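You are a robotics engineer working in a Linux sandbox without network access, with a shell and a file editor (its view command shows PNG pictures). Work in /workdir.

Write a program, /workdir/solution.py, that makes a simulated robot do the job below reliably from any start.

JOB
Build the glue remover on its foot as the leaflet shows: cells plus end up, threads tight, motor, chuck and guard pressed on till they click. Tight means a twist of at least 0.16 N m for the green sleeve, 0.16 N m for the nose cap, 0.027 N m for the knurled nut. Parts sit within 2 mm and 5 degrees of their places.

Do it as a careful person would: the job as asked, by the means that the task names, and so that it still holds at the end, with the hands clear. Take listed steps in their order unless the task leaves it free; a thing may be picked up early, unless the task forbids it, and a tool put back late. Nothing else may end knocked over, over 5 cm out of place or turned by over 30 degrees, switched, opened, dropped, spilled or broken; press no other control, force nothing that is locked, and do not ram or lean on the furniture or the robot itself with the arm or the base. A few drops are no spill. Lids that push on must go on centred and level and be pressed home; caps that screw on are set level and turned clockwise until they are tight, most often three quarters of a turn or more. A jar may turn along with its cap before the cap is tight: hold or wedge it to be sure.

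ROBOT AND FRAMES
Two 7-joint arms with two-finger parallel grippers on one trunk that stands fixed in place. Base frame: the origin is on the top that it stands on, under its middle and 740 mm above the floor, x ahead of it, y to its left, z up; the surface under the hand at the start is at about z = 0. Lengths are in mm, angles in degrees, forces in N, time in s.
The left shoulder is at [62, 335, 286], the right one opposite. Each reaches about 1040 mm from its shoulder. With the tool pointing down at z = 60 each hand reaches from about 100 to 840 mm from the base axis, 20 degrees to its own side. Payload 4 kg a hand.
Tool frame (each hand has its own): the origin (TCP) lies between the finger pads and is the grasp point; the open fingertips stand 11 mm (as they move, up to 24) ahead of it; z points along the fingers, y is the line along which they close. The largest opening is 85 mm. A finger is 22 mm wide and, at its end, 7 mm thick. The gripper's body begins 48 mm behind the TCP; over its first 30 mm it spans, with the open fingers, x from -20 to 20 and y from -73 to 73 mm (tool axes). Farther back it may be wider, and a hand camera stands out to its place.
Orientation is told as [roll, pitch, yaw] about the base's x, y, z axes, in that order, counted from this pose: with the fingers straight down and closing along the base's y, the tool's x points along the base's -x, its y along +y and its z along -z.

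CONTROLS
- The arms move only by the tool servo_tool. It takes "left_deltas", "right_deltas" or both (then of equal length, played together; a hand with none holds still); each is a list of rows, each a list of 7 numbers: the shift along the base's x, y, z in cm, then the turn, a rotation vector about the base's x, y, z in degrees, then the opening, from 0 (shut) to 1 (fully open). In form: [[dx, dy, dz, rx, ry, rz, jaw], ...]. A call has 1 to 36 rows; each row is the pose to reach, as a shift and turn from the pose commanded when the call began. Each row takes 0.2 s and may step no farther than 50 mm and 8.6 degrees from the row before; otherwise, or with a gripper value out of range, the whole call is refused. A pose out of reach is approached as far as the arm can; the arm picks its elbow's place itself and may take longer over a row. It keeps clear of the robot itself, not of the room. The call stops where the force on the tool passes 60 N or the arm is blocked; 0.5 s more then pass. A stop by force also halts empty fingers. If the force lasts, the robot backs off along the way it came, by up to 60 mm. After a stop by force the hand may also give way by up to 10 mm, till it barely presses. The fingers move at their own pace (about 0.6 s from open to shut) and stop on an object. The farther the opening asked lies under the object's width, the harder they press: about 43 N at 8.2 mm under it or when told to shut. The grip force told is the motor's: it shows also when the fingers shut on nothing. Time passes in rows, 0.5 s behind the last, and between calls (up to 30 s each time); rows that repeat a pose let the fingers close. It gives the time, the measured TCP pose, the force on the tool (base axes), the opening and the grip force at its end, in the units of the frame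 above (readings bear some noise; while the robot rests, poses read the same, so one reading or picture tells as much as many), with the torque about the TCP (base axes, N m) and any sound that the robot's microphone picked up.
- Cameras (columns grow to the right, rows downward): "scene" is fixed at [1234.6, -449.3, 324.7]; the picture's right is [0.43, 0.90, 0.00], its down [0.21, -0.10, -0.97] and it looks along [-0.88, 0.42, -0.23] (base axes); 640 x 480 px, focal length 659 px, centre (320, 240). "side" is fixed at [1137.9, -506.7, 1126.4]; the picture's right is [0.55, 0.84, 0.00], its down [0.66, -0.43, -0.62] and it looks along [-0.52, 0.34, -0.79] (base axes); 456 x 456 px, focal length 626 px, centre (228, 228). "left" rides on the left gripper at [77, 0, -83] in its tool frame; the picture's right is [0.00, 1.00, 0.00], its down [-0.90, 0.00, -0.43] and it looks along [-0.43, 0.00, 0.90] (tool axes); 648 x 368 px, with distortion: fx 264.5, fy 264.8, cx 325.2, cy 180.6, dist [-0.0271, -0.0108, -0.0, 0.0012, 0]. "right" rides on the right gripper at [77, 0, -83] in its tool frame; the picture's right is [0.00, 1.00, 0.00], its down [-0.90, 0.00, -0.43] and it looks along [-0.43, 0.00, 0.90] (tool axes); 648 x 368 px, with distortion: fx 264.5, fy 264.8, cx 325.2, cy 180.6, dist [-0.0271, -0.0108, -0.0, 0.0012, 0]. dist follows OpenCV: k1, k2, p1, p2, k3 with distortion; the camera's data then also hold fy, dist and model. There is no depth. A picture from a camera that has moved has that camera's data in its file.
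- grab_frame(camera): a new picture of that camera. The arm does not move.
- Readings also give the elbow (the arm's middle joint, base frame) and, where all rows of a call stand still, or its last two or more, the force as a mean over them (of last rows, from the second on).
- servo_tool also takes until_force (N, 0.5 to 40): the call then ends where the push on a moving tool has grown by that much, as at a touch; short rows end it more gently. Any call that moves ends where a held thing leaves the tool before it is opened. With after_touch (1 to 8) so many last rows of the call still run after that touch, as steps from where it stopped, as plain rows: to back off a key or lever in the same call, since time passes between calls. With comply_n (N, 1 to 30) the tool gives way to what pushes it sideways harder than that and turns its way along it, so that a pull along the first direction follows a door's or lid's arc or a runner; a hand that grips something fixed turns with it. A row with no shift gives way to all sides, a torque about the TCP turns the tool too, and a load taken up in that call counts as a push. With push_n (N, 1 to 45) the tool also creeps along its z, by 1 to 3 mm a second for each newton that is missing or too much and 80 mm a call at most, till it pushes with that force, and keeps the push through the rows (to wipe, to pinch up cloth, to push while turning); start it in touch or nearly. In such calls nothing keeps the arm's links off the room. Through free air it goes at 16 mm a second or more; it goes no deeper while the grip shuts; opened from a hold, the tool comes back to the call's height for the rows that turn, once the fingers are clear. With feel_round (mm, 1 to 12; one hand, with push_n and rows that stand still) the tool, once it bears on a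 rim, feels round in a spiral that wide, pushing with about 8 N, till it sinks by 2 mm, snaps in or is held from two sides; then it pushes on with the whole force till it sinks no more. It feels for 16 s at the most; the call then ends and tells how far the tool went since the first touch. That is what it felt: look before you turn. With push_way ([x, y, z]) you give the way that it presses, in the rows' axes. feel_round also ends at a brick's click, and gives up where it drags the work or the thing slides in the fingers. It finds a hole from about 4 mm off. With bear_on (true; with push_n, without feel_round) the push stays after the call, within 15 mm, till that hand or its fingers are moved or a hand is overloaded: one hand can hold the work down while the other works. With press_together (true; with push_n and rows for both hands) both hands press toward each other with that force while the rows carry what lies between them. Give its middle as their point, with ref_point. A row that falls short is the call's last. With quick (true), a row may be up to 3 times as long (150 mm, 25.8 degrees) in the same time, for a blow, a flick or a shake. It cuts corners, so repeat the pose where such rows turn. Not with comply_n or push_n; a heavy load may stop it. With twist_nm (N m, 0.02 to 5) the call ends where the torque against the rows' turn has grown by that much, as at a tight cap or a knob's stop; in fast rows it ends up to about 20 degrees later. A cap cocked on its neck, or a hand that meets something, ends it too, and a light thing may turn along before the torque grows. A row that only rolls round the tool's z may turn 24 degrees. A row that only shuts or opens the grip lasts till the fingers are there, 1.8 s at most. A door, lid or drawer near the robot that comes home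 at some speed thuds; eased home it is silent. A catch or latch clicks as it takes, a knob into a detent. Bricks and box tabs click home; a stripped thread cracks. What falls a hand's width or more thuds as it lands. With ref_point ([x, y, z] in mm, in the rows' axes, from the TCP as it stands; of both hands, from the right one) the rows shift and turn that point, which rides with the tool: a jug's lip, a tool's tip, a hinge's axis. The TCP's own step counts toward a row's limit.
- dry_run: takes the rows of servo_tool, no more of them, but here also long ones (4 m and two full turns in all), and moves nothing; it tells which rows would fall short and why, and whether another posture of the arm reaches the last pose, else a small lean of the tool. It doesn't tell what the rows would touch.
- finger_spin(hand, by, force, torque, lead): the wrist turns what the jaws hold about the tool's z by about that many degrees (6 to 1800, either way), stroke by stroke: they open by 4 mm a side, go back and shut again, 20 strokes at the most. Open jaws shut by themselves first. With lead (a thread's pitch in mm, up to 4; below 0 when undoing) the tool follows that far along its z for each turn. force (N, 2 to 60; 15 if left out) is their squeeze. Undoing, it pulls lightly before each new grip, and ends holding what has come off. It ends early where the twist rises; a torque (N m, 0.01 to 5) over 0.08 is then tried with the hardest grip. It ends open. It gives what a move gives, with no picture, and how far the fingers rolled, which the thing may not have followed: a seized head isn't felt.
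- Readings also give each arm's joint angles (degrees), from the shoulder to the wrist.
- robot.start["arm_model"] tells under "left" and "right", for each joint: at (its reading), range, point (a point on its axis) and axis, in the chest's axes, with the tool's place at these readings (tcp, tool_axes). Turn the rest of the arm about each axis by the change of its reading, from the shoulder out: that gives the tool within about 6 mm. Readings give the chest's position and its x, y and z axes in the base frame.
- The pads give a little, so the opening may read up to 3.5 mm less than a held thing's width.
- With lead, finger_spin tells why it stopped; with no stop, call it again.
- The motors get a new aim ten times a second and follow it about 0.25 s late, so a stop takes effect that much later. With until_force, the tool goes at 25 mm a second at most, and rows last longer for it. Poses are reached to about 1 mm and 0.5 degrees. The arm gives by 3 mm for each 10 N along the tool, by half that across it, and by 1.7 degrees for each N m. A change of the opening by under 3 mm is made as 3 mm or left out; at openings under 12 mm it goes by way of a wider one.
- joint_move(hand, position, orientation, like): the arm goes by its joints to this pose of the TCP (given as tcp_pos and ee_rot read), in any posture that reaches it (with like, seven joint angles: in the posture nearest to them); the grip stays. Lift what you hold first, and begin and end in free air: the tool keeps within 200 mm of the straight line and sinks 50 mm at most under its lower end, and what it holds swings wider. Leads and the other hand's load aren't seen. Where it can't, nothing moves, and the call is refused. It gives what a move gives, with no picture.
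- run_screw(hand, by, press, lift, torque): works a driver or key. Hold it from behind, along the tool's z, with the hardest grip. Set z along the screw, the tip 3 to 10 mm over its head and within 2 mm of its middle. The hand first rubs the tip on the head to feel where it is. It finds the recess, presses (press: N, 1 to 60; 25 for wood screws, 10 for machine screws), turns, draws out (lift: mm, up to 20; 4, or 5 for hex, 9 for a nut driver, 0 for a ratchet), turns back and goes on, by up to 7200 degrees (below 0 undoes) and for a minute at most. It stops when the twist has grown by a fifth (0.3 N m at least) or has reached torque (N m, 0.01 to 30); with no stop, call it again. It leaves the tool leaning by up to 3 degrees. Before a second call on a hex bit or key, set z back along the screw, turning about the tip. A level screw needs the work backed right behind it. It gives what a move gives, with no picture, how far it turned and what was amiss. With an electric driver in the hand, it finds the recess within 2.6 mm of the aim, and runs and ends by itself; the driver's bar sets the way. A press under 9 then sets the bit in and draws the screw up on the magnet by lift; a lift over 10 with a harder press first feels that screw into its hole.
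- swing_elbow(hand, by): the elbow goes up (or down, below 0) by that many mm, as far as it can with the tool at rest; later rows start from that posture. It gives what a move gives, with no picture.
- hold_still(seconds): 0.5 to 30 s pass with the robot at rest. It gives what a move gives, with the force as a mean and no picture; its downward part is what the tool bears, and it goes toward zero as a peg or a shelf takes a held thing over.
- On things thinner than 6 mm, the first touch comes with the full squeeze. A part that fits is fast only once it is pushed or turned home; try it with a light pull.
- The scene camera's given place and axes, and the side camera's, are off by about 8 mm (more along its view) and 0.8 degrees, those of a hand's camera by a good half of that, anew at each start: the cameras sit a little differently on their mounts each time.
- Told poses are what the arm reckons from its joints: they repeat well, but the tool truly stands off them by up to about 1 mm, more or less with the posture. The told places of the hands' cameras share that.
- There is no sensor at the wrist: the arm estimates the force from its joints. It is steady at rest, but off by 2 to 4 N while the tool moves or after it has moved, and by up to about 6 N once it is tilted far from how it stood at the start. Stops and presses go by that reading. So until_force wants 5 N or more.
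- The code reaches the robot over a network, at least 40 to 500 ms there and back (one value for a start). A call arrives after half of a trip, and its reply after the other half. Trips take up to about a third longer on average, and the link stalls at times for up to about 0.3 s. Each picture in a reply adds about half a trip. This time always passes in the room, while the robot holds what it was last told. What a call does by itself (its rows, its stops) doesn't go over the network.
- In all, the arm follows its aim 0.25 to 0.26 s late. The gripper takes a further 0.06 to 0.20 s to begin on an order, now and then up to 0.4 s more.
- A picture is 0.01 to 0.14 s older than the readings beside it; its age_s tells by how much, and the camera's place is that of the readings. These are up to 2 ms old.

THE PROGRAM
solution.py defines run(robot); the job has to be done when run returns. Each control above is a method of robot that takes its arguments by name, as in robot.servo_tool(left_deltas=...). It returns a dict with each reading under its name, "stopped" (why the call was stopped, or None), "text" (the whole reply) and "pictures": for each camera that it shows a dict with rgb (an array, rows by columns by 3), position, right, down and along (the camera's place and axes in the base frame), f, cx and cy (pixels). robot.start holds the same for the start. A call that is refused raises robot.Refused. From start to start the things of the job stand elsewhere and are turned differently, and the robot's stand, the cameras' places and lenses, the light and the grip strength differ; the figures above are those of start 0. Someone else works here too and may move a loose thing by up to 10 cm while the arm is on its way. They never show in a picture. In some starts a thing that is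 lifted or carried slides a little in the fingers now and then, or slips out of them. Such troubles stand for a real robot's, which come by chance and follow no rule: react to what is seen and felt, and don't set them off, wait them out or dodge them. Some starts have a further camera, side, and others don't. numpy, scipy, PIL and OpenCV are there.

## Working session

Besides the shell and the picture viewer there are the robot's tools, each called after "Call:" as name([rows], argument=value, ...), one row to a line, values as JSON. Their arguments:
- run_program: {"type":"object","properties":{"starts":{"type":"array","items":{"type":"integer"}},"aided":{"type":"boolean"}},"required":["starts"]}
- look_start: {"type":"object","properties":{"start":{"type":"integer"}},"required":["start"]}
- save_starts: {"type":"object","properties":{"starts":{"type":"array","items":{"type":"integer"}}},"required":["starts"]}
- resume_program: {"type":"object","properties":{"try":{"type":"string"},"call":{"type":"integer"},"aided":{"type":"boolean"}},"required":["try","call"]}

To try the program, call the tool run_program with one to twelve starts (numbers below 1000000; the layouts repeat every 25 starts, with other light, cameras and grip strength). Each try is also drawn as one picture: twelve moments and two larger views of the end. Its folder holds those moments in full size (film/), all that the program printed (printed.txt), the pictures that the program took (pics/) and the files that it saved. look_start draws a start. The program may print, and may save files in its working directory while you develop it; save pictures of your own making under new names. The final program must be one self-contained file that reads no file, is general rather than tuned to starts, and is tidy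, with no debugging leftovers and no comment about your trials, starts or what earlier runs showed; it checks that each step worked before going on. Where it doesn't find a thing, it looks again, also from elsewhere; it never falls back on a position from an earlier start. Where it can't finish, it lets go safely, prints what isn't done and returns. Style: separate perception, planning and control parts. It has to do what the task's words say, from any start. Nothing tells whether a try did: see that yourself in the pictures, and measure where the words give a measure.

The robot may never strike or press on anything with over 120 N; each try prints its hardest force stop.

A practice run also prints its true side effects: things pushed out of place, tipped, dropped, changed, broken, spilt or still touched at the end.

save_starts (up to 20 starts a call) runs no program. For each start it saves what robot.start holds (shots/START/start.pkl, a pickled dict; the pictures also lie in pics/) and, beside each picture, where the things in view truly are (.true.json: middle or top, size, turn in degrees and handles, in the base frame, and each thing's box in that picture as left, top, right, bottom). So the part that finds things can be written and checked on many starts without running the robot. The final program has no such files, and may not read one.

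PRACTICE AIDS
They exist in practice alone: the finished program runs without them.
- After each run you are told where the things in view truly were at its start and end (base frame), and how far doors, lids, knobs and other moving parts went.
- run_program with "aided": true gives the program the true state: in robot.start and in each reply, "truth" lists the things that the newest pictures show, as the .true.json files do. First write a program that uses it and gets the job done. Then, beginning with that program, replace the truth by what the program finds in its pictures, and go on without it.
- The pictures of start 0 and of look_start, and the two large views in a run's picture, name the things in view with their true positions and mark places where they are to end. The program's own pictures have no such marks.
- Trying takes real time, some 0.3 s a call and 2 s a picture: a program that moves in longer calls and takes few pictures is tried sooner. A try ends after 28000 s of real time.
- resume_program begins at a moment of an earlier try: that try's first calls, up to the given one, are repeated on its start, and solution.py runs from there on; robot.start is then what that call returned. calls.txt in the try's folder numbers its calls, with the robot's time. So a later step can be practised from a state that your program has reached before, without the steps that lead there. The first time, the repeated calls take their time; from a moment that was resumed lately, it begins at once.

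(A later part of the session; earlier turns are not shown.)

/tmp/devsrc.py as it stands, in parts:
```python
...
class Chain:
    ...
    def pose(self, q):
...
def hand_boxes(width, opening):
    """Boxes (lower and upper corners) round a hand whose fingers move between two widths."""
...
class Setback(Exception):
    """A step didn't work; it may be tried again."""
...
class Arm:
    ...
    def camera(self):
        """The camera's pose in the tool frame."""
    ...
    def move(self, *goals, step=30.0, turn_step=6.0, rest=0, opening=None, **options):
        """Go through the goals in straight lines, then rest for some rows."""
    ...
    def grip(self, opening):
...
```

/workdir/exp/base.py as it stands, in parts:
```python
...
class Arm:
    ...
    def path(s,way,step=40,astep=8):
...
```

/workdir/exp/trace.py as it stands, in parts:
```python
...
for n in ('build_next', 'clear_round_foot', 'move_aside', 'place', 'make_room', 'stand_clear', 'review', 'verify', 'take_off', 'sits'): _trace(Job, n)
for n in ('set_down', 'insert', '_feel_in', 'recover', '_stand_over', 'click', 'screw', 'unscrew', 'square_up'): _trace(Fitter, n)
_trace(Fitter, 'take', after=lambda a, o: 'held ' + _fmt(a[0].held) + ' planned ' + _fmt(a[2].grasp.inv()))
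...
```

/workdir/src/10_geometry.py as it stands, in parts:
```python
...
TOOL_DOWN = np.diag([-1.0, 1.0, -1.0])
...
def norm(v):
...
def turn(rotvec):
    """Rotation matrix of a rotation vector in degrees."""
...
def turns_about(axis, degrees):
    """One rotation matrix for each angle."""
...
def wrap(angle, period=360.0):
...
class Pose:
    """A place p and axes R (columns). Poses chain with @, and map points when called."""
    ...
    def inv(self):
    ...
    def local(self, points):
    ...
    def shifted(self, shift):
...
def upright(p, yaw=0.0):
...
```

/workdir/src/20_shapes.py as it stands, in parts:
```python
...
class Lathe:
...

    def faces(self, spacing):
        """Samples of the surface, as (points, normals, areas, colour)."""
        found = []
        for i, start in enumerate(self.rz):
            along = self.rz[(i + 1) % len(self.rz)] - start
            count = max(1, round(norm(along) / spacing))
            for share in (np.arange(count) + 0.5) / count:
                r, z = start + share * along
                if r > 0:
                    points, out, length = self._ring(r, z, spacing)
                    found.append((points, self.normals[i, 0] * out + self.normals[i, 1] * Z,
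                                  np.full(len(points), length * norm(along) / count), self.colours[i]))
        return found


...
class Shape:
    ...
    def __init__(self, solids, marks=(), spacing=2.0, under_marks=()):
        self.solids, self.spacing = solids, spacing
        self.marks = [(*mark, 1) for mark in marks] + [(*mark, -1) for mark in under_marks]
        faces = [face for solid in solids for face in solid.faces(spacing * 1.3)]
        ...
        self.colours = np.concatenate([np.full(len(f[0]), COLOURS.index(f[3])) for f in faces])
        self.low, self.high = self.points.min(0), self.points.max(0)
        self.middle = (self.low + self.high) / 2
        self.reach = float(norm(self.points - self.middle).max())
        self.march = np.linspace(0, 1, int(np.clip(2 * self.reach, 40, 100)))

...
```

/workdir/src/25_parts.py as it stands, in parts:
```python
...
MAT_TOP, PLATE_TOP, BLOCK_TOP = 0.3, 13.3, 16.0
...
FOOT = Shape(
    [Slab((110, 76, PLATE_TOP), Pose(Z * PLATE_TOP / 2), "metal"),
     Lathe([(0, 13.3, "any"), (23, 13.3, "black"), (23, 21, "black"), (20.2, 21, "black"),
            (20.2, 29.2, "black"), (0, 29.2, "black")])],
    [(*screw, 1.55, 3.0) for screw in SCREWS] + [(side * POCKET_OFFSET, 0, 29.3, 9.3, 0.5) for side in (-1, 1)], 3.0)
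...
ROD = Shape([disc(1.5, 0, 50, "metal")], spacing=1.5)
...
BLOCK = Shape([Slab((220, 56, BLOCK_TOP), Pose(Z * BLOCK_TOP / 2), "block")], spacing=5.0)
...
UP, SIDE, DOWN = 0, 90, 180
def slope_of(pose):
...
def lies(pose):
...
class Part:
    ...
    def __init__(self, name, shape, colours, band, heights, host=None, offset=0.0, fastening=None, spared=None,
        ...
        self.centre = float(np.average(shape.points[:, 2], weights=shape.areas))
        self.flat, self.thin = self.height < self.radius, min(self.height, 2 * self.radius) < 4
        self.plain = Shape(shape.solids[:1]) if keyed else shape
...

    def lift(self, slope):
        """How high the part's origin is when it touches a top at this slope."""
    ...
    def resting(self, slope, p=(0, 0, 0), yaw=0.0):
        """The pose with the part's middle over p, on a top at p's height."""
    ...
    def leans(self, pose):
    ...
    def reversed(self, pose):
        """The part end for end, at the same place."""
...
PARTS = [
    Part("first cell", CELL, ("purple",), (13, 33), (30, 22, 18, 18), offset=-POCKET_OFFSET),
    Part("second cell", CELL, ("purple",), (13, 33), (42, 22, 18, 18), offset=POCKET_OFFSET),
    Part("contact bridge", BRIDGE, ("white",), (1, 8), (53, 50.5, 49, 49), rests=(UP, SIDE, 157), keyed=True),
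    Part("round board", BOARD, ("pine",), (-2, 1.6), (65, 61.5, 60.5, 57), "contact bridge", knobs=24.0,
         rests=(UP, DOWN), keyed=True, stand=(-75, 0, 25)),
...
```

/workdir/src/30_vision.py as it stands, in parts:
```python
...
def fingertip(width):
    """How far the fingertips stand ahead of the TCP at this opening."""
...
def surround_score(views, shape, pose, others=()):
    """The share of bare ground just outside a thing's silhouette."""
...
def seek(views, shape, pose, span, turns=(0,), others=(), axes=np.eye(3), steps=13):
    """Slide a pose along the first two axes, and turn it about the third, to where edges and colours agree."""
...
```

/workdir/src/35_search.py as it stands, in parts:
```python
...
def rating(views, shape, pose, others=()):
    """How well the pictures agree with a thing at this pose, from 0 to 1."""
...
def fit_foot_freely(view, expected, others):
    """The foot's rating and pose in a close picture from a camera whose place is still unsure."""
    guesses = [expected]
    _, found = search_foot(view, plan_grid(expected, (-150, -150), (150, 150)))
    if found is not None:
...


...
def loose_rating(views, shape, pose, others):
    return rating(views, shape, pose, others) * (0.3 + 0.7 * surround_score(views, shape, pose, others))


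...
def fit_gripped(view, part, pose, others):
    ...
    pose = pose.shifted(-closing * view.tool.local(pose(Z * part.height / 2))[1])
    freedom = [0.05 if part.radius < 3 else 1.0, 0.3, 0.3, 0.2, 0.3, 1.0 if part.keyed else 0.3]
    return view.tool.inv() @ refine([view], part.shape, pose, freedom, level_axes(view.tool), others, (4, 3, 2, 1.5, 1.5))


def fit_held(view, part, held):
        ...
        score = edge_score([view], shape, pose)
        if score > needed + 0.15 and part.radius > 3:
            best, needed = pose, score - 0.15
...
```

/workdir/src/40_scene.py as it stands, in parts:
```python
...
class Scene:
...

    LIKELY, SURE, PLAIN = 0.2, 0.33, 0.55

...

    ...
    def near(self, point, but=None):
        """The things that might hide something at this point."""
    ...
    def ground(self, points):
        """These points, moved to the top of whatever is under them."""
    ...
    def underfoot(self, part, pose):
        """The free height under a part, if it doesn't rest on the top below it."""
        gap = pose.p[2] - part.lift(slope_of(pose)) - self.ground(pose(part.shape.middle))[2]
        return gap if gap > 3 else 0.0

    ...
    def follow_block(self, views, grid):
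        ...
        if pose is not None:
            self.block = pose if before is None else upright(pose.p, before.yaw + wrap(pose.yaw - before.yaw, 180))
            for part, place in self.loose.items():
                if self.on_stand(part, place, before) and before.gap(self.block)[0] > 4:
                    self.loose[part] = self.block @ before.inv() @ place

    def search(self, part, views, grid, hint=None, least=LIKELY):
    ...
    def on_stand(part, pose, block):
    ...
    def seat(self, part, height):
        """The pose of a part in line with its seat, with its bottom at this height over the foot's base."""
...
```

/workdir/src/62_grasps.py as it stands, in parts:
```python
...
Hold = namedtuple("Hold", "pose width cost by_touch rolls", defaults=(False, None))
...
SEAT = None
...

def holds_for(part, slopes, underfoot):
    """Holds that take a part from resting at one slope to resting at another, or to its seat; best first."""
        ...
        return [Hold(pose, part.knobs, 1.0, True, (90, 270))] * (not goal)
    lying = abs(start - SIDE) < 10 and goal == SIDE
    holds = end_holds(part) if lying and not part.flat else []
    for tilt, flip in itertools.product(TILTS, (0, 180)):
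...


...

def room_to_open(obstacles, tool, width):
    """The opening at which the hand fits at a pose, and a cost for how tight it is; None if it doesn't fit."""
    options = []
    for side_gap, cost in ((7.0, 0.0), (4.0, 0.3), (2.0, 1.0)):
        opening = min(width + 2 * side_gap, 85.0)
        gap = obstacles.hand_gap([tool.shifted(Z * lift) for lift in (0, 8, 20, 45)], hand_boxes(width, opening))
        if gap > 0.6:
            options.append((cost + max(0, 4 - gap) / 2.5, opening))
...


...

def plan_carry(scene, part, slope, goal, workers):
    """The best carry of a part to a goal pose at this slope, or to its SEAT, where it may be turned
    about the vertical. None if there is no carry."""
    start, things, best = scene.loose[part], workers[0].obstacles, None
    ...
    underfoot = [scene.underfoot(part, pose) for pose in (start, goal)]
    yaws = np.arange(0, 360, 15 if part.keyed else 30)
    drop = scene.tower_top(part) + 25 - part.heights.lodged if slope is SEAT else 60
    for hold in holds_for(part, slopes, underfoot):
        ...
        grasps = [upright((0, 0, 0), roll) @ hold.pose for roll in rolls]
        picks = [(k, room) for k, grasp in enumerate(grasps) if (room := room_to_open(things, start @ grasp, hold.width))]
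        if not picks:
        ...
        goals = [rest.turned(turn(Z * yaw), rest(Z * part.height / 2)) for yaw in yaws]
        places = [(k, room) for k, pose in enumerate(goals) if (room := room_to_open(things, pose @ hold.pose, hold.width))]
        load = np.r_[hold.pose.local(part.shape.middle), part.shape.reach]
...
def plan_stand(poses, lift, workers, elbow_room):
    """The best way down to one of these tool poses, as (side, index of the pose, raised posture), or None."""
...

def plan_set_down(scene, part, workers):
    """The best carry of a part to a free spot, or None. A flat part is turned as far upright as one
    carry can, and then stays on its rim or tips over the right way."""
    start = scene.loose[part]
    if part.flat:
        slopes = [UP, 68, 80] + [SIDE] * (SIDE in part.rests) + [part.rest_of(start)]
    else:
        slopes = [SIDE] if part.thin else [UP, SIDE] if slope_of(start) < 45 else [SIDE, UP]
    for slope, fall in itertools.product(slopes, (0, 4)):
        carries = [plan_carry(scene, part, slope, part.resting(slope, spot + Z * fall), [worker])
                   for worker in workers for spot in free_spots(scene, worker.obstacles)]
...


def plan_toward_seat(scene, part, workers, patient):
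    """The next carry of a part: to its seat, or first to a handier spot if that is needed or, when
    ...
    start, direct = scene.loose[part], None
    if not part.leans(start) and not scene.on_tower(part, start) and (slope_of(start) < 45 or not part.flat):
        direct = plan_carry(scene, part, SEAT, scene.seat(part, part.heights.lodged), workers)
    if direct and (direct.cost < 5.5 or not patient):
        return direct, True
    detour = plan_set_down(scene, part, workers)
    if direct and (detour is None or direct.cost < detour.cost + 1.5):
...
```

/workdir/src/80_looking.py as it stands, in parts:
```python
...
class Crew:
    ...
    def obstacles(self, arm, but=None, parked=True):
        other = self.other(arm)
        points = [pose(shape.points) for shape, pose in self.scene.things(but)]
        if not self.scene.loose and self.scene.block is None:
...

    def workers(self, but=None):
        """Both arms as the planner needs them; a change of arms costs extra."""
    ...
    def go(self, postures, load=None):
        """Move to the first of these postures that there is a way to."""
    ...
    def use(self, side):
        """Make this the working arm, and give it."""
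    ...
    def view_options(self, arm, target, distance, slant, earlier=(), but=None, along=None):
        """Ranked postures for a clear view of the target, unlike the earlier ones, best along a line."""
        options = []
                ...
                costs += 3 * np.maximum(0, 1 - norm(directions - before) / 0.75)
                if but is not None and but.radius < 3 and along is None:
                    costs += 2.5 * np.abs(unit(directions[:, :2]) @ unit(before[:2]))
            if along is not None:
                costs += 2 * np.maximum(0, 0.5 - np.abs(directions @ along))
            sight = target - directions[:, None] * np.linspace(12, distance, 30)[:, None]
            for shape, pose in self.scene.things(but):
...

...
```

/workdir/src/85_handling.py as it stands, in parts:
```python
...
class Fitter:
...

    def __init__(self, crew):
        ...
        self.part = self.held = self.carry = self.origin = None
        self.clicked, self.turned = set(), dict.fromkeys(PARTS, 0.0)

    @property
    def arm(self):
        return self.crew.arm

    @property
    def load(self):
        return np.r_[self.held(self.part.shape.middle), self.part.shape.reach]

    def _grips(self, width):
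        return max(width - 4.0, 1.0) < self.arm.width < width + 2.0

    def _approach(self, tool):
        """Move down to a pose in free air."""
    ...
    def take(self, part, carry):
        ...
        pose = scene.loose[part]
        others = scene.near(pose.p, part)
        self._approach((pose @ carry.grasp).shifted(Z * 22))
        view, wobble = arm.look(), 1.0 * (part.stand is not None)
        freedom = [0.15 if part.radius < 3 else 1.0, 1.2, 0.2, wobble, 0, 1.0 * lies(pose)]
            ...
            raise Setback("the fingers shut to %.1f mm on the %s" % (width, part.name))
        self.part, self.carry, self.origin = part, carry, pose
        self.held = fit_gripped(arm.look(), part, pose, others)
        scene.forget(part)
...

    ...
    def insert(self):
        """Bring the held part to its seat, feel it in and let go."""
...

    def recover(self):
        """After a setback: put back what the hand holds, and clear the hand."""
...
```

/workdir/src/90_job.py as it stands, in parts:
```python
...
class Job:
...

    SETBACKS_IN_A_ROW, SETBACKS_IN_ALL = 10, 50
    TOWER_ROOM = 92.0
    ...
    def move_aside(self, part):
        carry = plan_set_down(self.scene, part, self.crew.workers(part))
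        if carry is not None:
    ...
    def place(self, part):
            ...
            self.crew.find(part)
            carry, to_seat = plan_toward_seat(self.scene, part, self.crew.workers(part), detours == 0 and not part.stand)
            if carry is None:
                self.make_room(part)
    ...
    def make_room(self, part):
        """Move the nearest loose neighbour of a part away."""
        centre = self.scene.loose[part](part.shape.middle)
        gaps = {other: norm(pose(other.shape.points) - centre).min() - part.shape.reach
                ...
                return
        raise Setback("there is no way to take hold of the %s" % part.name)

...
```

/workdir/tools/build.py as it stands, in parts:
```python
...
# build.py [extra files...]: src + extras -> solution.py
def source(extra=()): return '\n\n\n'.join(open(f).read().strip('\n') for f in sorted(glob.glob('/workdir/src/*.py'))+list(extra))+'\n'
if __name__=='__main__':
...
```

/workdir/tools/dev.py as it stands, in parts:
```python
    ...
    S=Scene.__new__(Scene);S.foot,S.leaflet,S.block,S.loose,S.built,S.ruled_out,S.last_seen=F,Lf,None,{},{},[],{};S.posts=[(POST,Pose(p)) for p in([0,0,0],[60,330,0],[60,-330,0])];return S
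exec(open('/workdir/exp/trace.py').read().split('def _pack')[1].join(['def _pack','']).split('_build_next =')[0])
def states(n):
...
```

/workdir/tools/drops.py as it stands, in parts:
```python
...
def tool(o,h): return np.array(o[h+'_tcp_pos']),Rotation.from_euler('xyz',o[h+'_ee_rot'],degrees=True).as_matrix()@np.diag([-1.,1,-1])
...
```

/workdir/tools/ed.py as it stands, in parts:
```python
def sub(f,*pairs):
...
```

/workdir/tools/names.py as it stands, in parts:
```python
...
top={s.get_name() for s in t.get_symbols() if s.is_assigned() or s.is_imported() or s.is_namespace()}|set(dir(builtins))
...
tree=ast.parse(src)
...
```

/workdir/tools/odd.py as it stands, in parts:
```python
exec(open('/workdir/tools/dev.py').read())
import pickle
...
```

```bash
cd /workdir; cp -r src keep/src_run39; cat > /tmp/e.py <<'EOF'
import sys,re;sys.path.insert(0,'/workdir/tools')
from ed import sub
import glob
for f in glob.glob('/workdir/src/*.py'):
    s=open(f).read();s=s.replace('part.radius < 3','part.slender').replace('part.radius > 3','not part.slender').replace('but.radius < 3','but.slender');open(f,'w').write(s)
sub('src/25_parts.py',"self.flat, self.thin = self.height < self.radius, min(self.height, 2 * self.radius) < 4","self.flat, self.slender = self.height < self.radius, self.radius < 3")
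sub('src/20_shapes.py',
"""    def faces(self, spacing):
        found = []
        counts = np.clip(np.round(2 * self.half / spacing), 1, 24)""","""    def rims(self):
        \"\"\"Points close together on the edges round the top.\"\"\"
        corners = np.array([[-1, -1, 1], [1, -1, 1], [1, 1, 1], [-1, 1, 1]]) * self.half
        return self.pose(np.vstack([np.linspace(a, b, int(norm(b - a) / 1.5) + 2)
                                    for a, b in zip(corners, np.roll(corners, 1, 0))]))

    def faces(self, spacing):
        found = []
        counts = np.clip(np.round(2 * self.half / spacing), 1, 24)""",
"        self.low, self.high = self.points.min(0), self.points.max(0)\n",
"        self.bounds = np.vstack([self.points] + [solid.rims() for solid in solids if isinstance(solid, Slab)])\n        self.low, self.high = self.points.min(0), self.points.max(0)\n")
sub('src/80_looking.py',"points = [pose(shape.points) for shape, pose in self.scene.things(but)]","points = [pose(shape.bounds) for shape, pose in self.scene.things(but)]",
"""                costs += 2 * np.maximum(0, 0.5 - np.abs(directions @ along))
""","""                aligned = np.abs(directions @ along)
                costs += 2.5 * aligned if but.slender else 2 * np.maximum(0, 0.5 - aligned)
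""",
"unlike the earlier ones, best along a line.\"\"\"","unlike the earlier ones. A part that lies\n        along a line is best seen end on, but a slender one from the side.\"\"\"")
sub('src/35_search.py',
"""    guesses = [expected]
    _, found""","""    guesses = [expected] + [seek([view], FOOT, expected.shifted(view.camera.axis * depth), 16, (0,), others, view.camera.R, 17)
                            for depth in range(-16, 17, 8)]
    _, found""",
"""    return rating(views, shape, pose, others) * (0.3 + 0.7 * surround_score(views, shape, pose, others))
""","""    \"\"\"The rating of a thing with bare ground round it. What looks like the rod must also end like it.\"\"\"
    score = rating(views, shape, pose, others)
    if shape is ROD and lies(pose):
        score -= 0.8 * max(rating(views, shape, pose @ Pose(Z * shift), others) for shift in (-50, 50))
    return score * (0.3 + 0.7 * surround_score(views, shape, pose, others))
""")
sub('src/40_scene.py',
"""        \"\"\"The free height under a part, if it doesn't rest on the top below it.\"\"\"
        gap = pose.p[2] - part.lift(slope_of(pose)) - self.ground(pose(part.shape.middle))[2]
""","""        \"\"\"The free height under a part, or a slender part's upper end, if it doesn't rest on the top below it.\"\"\"
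        gap = pose.p[2] - part.lift(slope_of(pose)) - self.ground(pose(part.shape.middle * (1 + part.slender)))[2]
""",
"""            if part.slender:
                return *fits[0], 1.0
""","""            if part.slender and fits[0][0] > self.FAINT:
                return fits[0][0] + self.SURE, fits[0][1], 1.0
""",
"LIKELY, SURE, PLAIN = 0.2, 0.33, 0.55","FAINT, LIKELY, SURE, PLAIN = 0.08, 0.2, 0.33, 0.55",
"if score > (0.08 if part.slender else self.LIKELY):","if score > (self.FAINT if part.slender else self.LIKELY):",
"""        rivals = [other for other, place in fits if place.axis @ pose.axis < 0.5 and not part.slender]
""","""        if part.slender:
            ends = pose(np.outer([0, part.height], Z))
            freedom = 2 * ends[:, 2] - self.ground(ends)[:, 2]
            return score, pose if freedom[1] >= freedom[0] else part.reversed(pose), 1.0
        rivals = [other for other, place in fits if place.axis @ pose.axis < 0.5]
""",
"""            self.block = pose if before is None else upright(pose.p, before.yaw + wrap(pose.yaw - before.yaw, 180))
            for part, place in self.loose.items():
                if self.on_stand(part, place, before) and before.gap(self.block)[0] > 4:
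                    self.loose[part] = self.block @ before.inv() @ place
""","""            self.move_block(pose if before is None else upright(pose.p, before.yaw + wrap(pose.yaw - before.yaw, 180)))

    def move_block(self, pose):
        before, self.block = self.block, pose
        for part, place in self.loose.items():
            if self.on_stand(part, place, before) and before.gap(pose)[0] > 4:
                self.loose[part] = pose @ before.inv() @ place
""")
sub('src/62_grasps.py',
'''def holds_for(part, slopes, underfoot):''','''def corner_holds(part):
    """Holds for a slender part that lies on a top. The fingertips would ride over it, but the pads'
    corners reach lower when the hand leans along it."""
    holds, width = [], 2 * part.radius
    for lean, way, flip in itertools.product((22, 32, 42, 52), (-1, 1), (0, 180)):
        R = turn(Y * (SIDE + way * lean)) @ TOOL_DOWN @ turn(Z * flip)
        corner = R @ [-11 * np.sign(R[0, 0]), 0, fingertip(width)]
        pinch = np.array([-part.radius, 0, part.centre]) + R[:, 0] * np.sign(R[0, 0]) * -1.5 * [0, 0, 1]
        holds.append(Hold(Pose(pinch - corner, R), width, 1.0 + lean / 40, True))
    return holds


def holds_for(part, slopes, underfoot):''',
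"""    lying = abs(start - SIDE) < 10 and goal == SIDE
""","""    if part.slender and start == SIDE and underfoot[0] < 3:
        return corner_holds(part) * (goal == SIDE)
    lying = abs(start - SIDE) < 10 and goal == SIDE
""",
'''def room_to_open(obstacles, tool, width):
    """The opening at which the hand fits at a pose, and a cost for how tight it is; None if it doesn't fit."""
    options = []
''','''def room_to_open(obstacles, tool, hold, leeway=0.6):
    """A cost for how tight a hold is at this tool pose, and the opening at which the hand fits; None if it doesn't."""
    options, width, lifts = [], hold.width, (2.5 * hold.by_touch, 8, 20, 45)
''',
"for lift in (0, 8, 20, 45)], hand_boxes(width, opening))\n        if gap > 0.6:","for lift in lifts], hand_boxes(width, opening))\n        if gap > leeway:",
'''def plan_carry(scene, part, slope, goal, workers):
    """The best carry of a part to a goal pose at this slope, or to its SEAT, where it may be turned
    about the vertical. None if there is no carry."""''','''def plan_carry(scene, part, slope, goal, workers, leeway):
    """The best carry of a part to a goal pose at this slope, or to its SEAT, where it may be turned
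    about the vertical. The hand takes it with some leeway to other things. None if there is no carry."""''',
"    yaws = np.arange(0, 360, 15 if part.keyed else 30)\n","    yaws = np.arange(0, 360, 15 if part.keyed else 180 if part.slender and slope == SIDE else 30)\n",
"room_to_open(things, start @ grasp, hold.width))]","room_to_open(things, start @ grasp, hold, leeway))]",
"room_to_open(things, pose @ hold.pose, hold.width))]","room_to_open(things, pose @ hold.pose, hold))]",
'''def plan_set_down(scene, part, workers):
    """The best carry of a part to a free spot, or None. A flat part is turned as far upright as one
    carry can, and then stays on its rim or tips over the right way."""
    start = scene.loose[part]
''','''def plan_set_down(scene, part, workers, leeway):
    """The best carry of a part to a free spot, or None. A flat part is turned as far upright as one
    carry can, and then stays on its rim or tips over the right way. A slender one is laid on the parts
    block, with its upper end sticking out where the fingers can get round it."""
    start = scene.loose[part]
    if part.slender and scene.block is not None:
        ledges = [scene.block @ part.resting(SIDE, (x, side * (BLOCK.high[1] - 6.5), BLOCK_TOP), side * 90)
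                  for x in (-45, 10, 60) for side in (-1, 1)]
        carries = [plan_carry(scene, part, SIDE, ledge, workers, leeway) for ledge in ledges
                   if workers[0].obstacles.tree.query(ledge(Z * (part.height - 4)))[0] > 13]
        if any(carries):
            return min(filter(None, carries), key=lambda carry: carry.cost)
''',
"slopes = [SIDE] if part.thin else","slopes = [SIDE] if part.slender else",
"part.resting(slope, spot + Z * fall), [worker])","part.resting(slope, spot + Z * fall), [worker], leeway)",
"def plan_toward_seat(scene, part, workers, patient):","def plan_toward_seat(scene, part, workers, leeway, patient):",
"    if not part.leans(start) and not scene.on_tower","    if (part.slender or not part.leans(start)) and not scene.on_tower",
"scene.seat(part, part.heights.lodged), workers)","scene.seat(part, part.heights.lodged), workers, leeway)",
"    detour = plan_set_down(scene, part, workers)","    detour = plan_set_down(scene, part, workers, leeway)")
open('/workdir/src/62_grasps.py','a').write('''

def plan_block_slide(scene, part, workers, slid):
    """A short slide of the parts block, away from a part at its side, which together with earlier slides
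    leaves it near its place. Gives the slide, and the ways to grip it with their openings; or None."""
    block, things = scene.block, workers[0].obstacles

    def gaps(points, slide):
        return norm(np.maximum(np.abs(block.shifted(slide).local(points)[:, :2]) - BLOCK.high[:2], 0))

    own, others = scene.loose[part](part.shape.points), things.points[things.points[:, 2] < BLOCK_TOP]
    own, others = own[own[:, 2] < own[:, 2].min() + 8], others[gaps(others, 0 * Z) > 0.5]
    slides = [slide for slide in 20 * turns_about(Z, np.arange(0, 360, 15))[:, :, 0] if norm(slid + slide) < 41]
    slide = max(slides, key=lambda slide: gaps(own, slide).min() + 4 * min(gaps(others, slide).min(), 4))
    if gaps(own, 0 * Z).min() > 18 or gaps(own, slide).min() < gaps(own, 0 * Z).min() + 6 or own[:, 2].min() > 8:
        return None
    hold = Hold(Pose(Z * (5 + fingertip(2 * BLOCK.high[1])), TOOL_DOWN), 2 * BLOCK.high[1] + 6, 0.0)
    tools = [block @ upright(X * x, yaw) @ hold.pose for x in range(-96, 97, 24) for yaw in (0, 180)]
    grips = [(tool, room[1]) for tool in tools if (room := room_to_open(things, tool, hold))
             and cKDTree(own).query(tool(Z * 20))[0] > 45]
    return (slide, grips) if grips else None
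''')
sub('src/85_handling.py',
"        self.clicked, self.turned = set(), dict.fromkeys(PARTS, 0.0)\n","        self.clicked, self.turned = set(), dict.fromkeys(PARTS, 0.0)\n        self.misses, self.slid = 0, np.zeros(3)\n",
'''    def _grips(self, width):''','''    @property
    def leeway(self):
        """The room that the hand is to have at a part. It varies with the misses, so that they aren't repeated."""
        return 0.6 + 1.5 * (self.misses % 3)

    def _grips(self, width):''',
"""        others = scene.near(pose.p, part)
        self._approach((pose @ carry.grasp)""","""        others = scene.near(pose.p, part)
        self.misses += 1
        self._approach((pose @ carry.grasp)""",
"        self.part, self.carry, self.origin = part, carry, pose\n","        self.part, self.carry, self.origin, self.misses = part, carry, pose, 0\n",
'''    def recover(self):''','''    def slide_block(self, slide, grips):
        """Take the parts block by its sides and slide it. Tells whether an arm could get at it."""
        choice = plan_stand([tool for tool, _ in grips], 60, self.crew.workers(), 40)
        if choice is None:
            return False
        side, index, posture = choice
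        arm, (tool, opening) = self.crew.use(side), grips[index]
        self.crew.go([posture])
        arm.grip(opening)
        self._approach(tool)
        if abs(arm.grip(0) - 2 * BLOCK.high[1]) < 4:
            arm.move(arm.aim.shifted(slide), step=2, until_force=12)
        moved = (arm.pose.p - tool.p) * [1, 1, 0]
        self.slid = self.slid + moved
        self.scene.move_block(self.scene.block.shifted(moved))
        arm.grip(opening)
        arm.move(arm.aim.shifted(Z * 40), step=8)
        return True

    def recover(self):''')
sub('src/90_job.py',"plan_set_down(self.scene, part, self.crew.workers(part))","plan_set_down(self.scene, part, self.crew.workers(part), self.fitter.leeway)",
"""            carry, to_seat = plan_toward_seat(self.scene, part, self.crew.workers(part), detours == 0 and not part.stand)
""","""            carry, to_seat = plan_toward_seat(self.scene, part, self.crew.workers(part), self.fitter.leeway,
                                              detours == 0 and not part.stand)
""",
'''        """Move the nearest loose neighbour of a part away."""
''','''        """Move the parts block or the nearest loose neighbour away from a part."""
        plan = self.scene.block and plan_block_slide(self.scene, part, self.crew.workers(part), self.fitter.slid)
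        if plan and self.fitter.slide_block(*plan):
            return
''',
"""        raise Setback("there is no way to take hold""","""        self.fitter.misses += 1
        raise Setback("there is no way to take hold""",
"SETBACKS_IN_A_ROW, SETBACKS_IN_ALL = 10, 50","SETBACKS_IN_A_ROW, SETBACKS_IN_ALL = 15, 60")
sub('exp/trace.py',"'unscrew', 'square_up')","'unscrew', 'square_up', 'slide_block')")
EOF
python3 /tmp/e.py; python3 tools/names.py; cat tools/p1.py | head -30; cat tools/odd.py
```

```text
exec(open('tools/dev.py').read())
from lay import things
import json
FEET=json.load(open('tools/feet.json'))
def true_scene(i):
    T=things(i);L=[t for t in T if t['name']=='leaflet'][0];f=FEET[str(i%25)]
    S=scene_of(upright([f[0]+2,f[1]-3,.3],f[2]),upright([*L['centre'][:2],0],L['yaw']));S.ruled_out=[]
    for t in T:
        if t['name']=='parts block': S.block=tpose(t)[1].shifted(Z*.3)
        elif t['name']!='leaflet':
            p=NM[t['name']];p=PARTS[0] if p is PARTS[1] and PARTS[0] not in S.loose else p;S.loose[p]=tpose(t)[1].shifted(Z*.3)
    return S
def workers_of(S,s,but,main=None):
    ch=[Chain(s,h) for h in('left','right')];pk=[parking_posture(c,S.walls()) for c in ch]
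    pts=np.vstack([po(sh.points) for sh,po in S.things(but)])
    n,o=S.walls()[0];m=max((0,1),key=lambda k:min(o-n@ch[k].shoulder,400)-abs(norm((S.foot.p-ch[k].shoulder)[:2])-470))
    return [Worker('LR'[k],Obstacles(ch[k],S.walls(),balls_of(ch[1-k],pk[1-k]),pts),pk[k],2.0*(k!=m)) for k in(m,1-m)]
if __name__=='__main__':
  for i in eval(sys.argv[1]):
    S=true_scene(i);s=start_of(i);out='%2d'%i;t0=time.time()
    for p in PARTS[5:]:
        if p in S.loose and not p.stand and norm((S.loose[p](p.shape.middle)-S.foot.p)[:2])<92:
            c=plan_set_down(S,p,workers_of(S,s,p));out+=' [%s %s]'%(p.name.split()[-1][:3],c and '%s%.1f'%(c.side,c.cost))
            if c: S.loose[p]=c.goal
    for p in PARTS:
        if p in S.loose:
            out+=' %s '%p.name.split()[-1][:3]
            for k in range(3):
                W=workers_of(S,s,p);c,fin=plan_toward_seat(S,p,W,k==0)
                out+=('%s%.0f%s%s:%.1f'%(c.side,angle_between(-c.grasp.axis,Z),'f'*int(c.grasp.R[2,0]<-.01),'e'*int(abs(c.width-2*p.radius)>.1),c.cost) if c else '---')
exec(open('/workdir/tools/dev.py').read())
import pickle
def odd(runs=('34_15','34_16','34_18','34_19','34_21')):
    for n in runs:
        V=run_views(n)
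        for name,a,b,t,st in pickle.load(open(rundir(n)+'/tags.pkl','rb')):
            W=[V[c] for c in sorted(V) if a<c<=b];S=_restore(None,st).scene;part=NAMED[name];S.forget(part)
            t=min([e for e in W[-1].truth or [t] if e['name']==t['name']] or [t],key=lambda e:norm(np.array(e['centre'])-t['centre']))
            yield n,part,S,W[0],W[-4:],t
```

```bash
cd /workdir && ls && wc -l src/*.py
```

```text
exp
keep
pics
runs
shots
solution.py
src
start0
tools
v
    11 src/00_head.py
   106 src/10_geometry.py
   189 src/20_shapes.py
   152 src/25_parts.py
   316 src/30_vision.py
   243 src/35_search.py
   256 src/40_scene.py
   207 src/50_kinematics.py
    39 src/60_planning.py
   269 src/62_grasps.py
   129 src/70_control.py
   264 src/80_looking.py
   274 src/85_handling.py
   197 src/90_job.py
  2652 total
```

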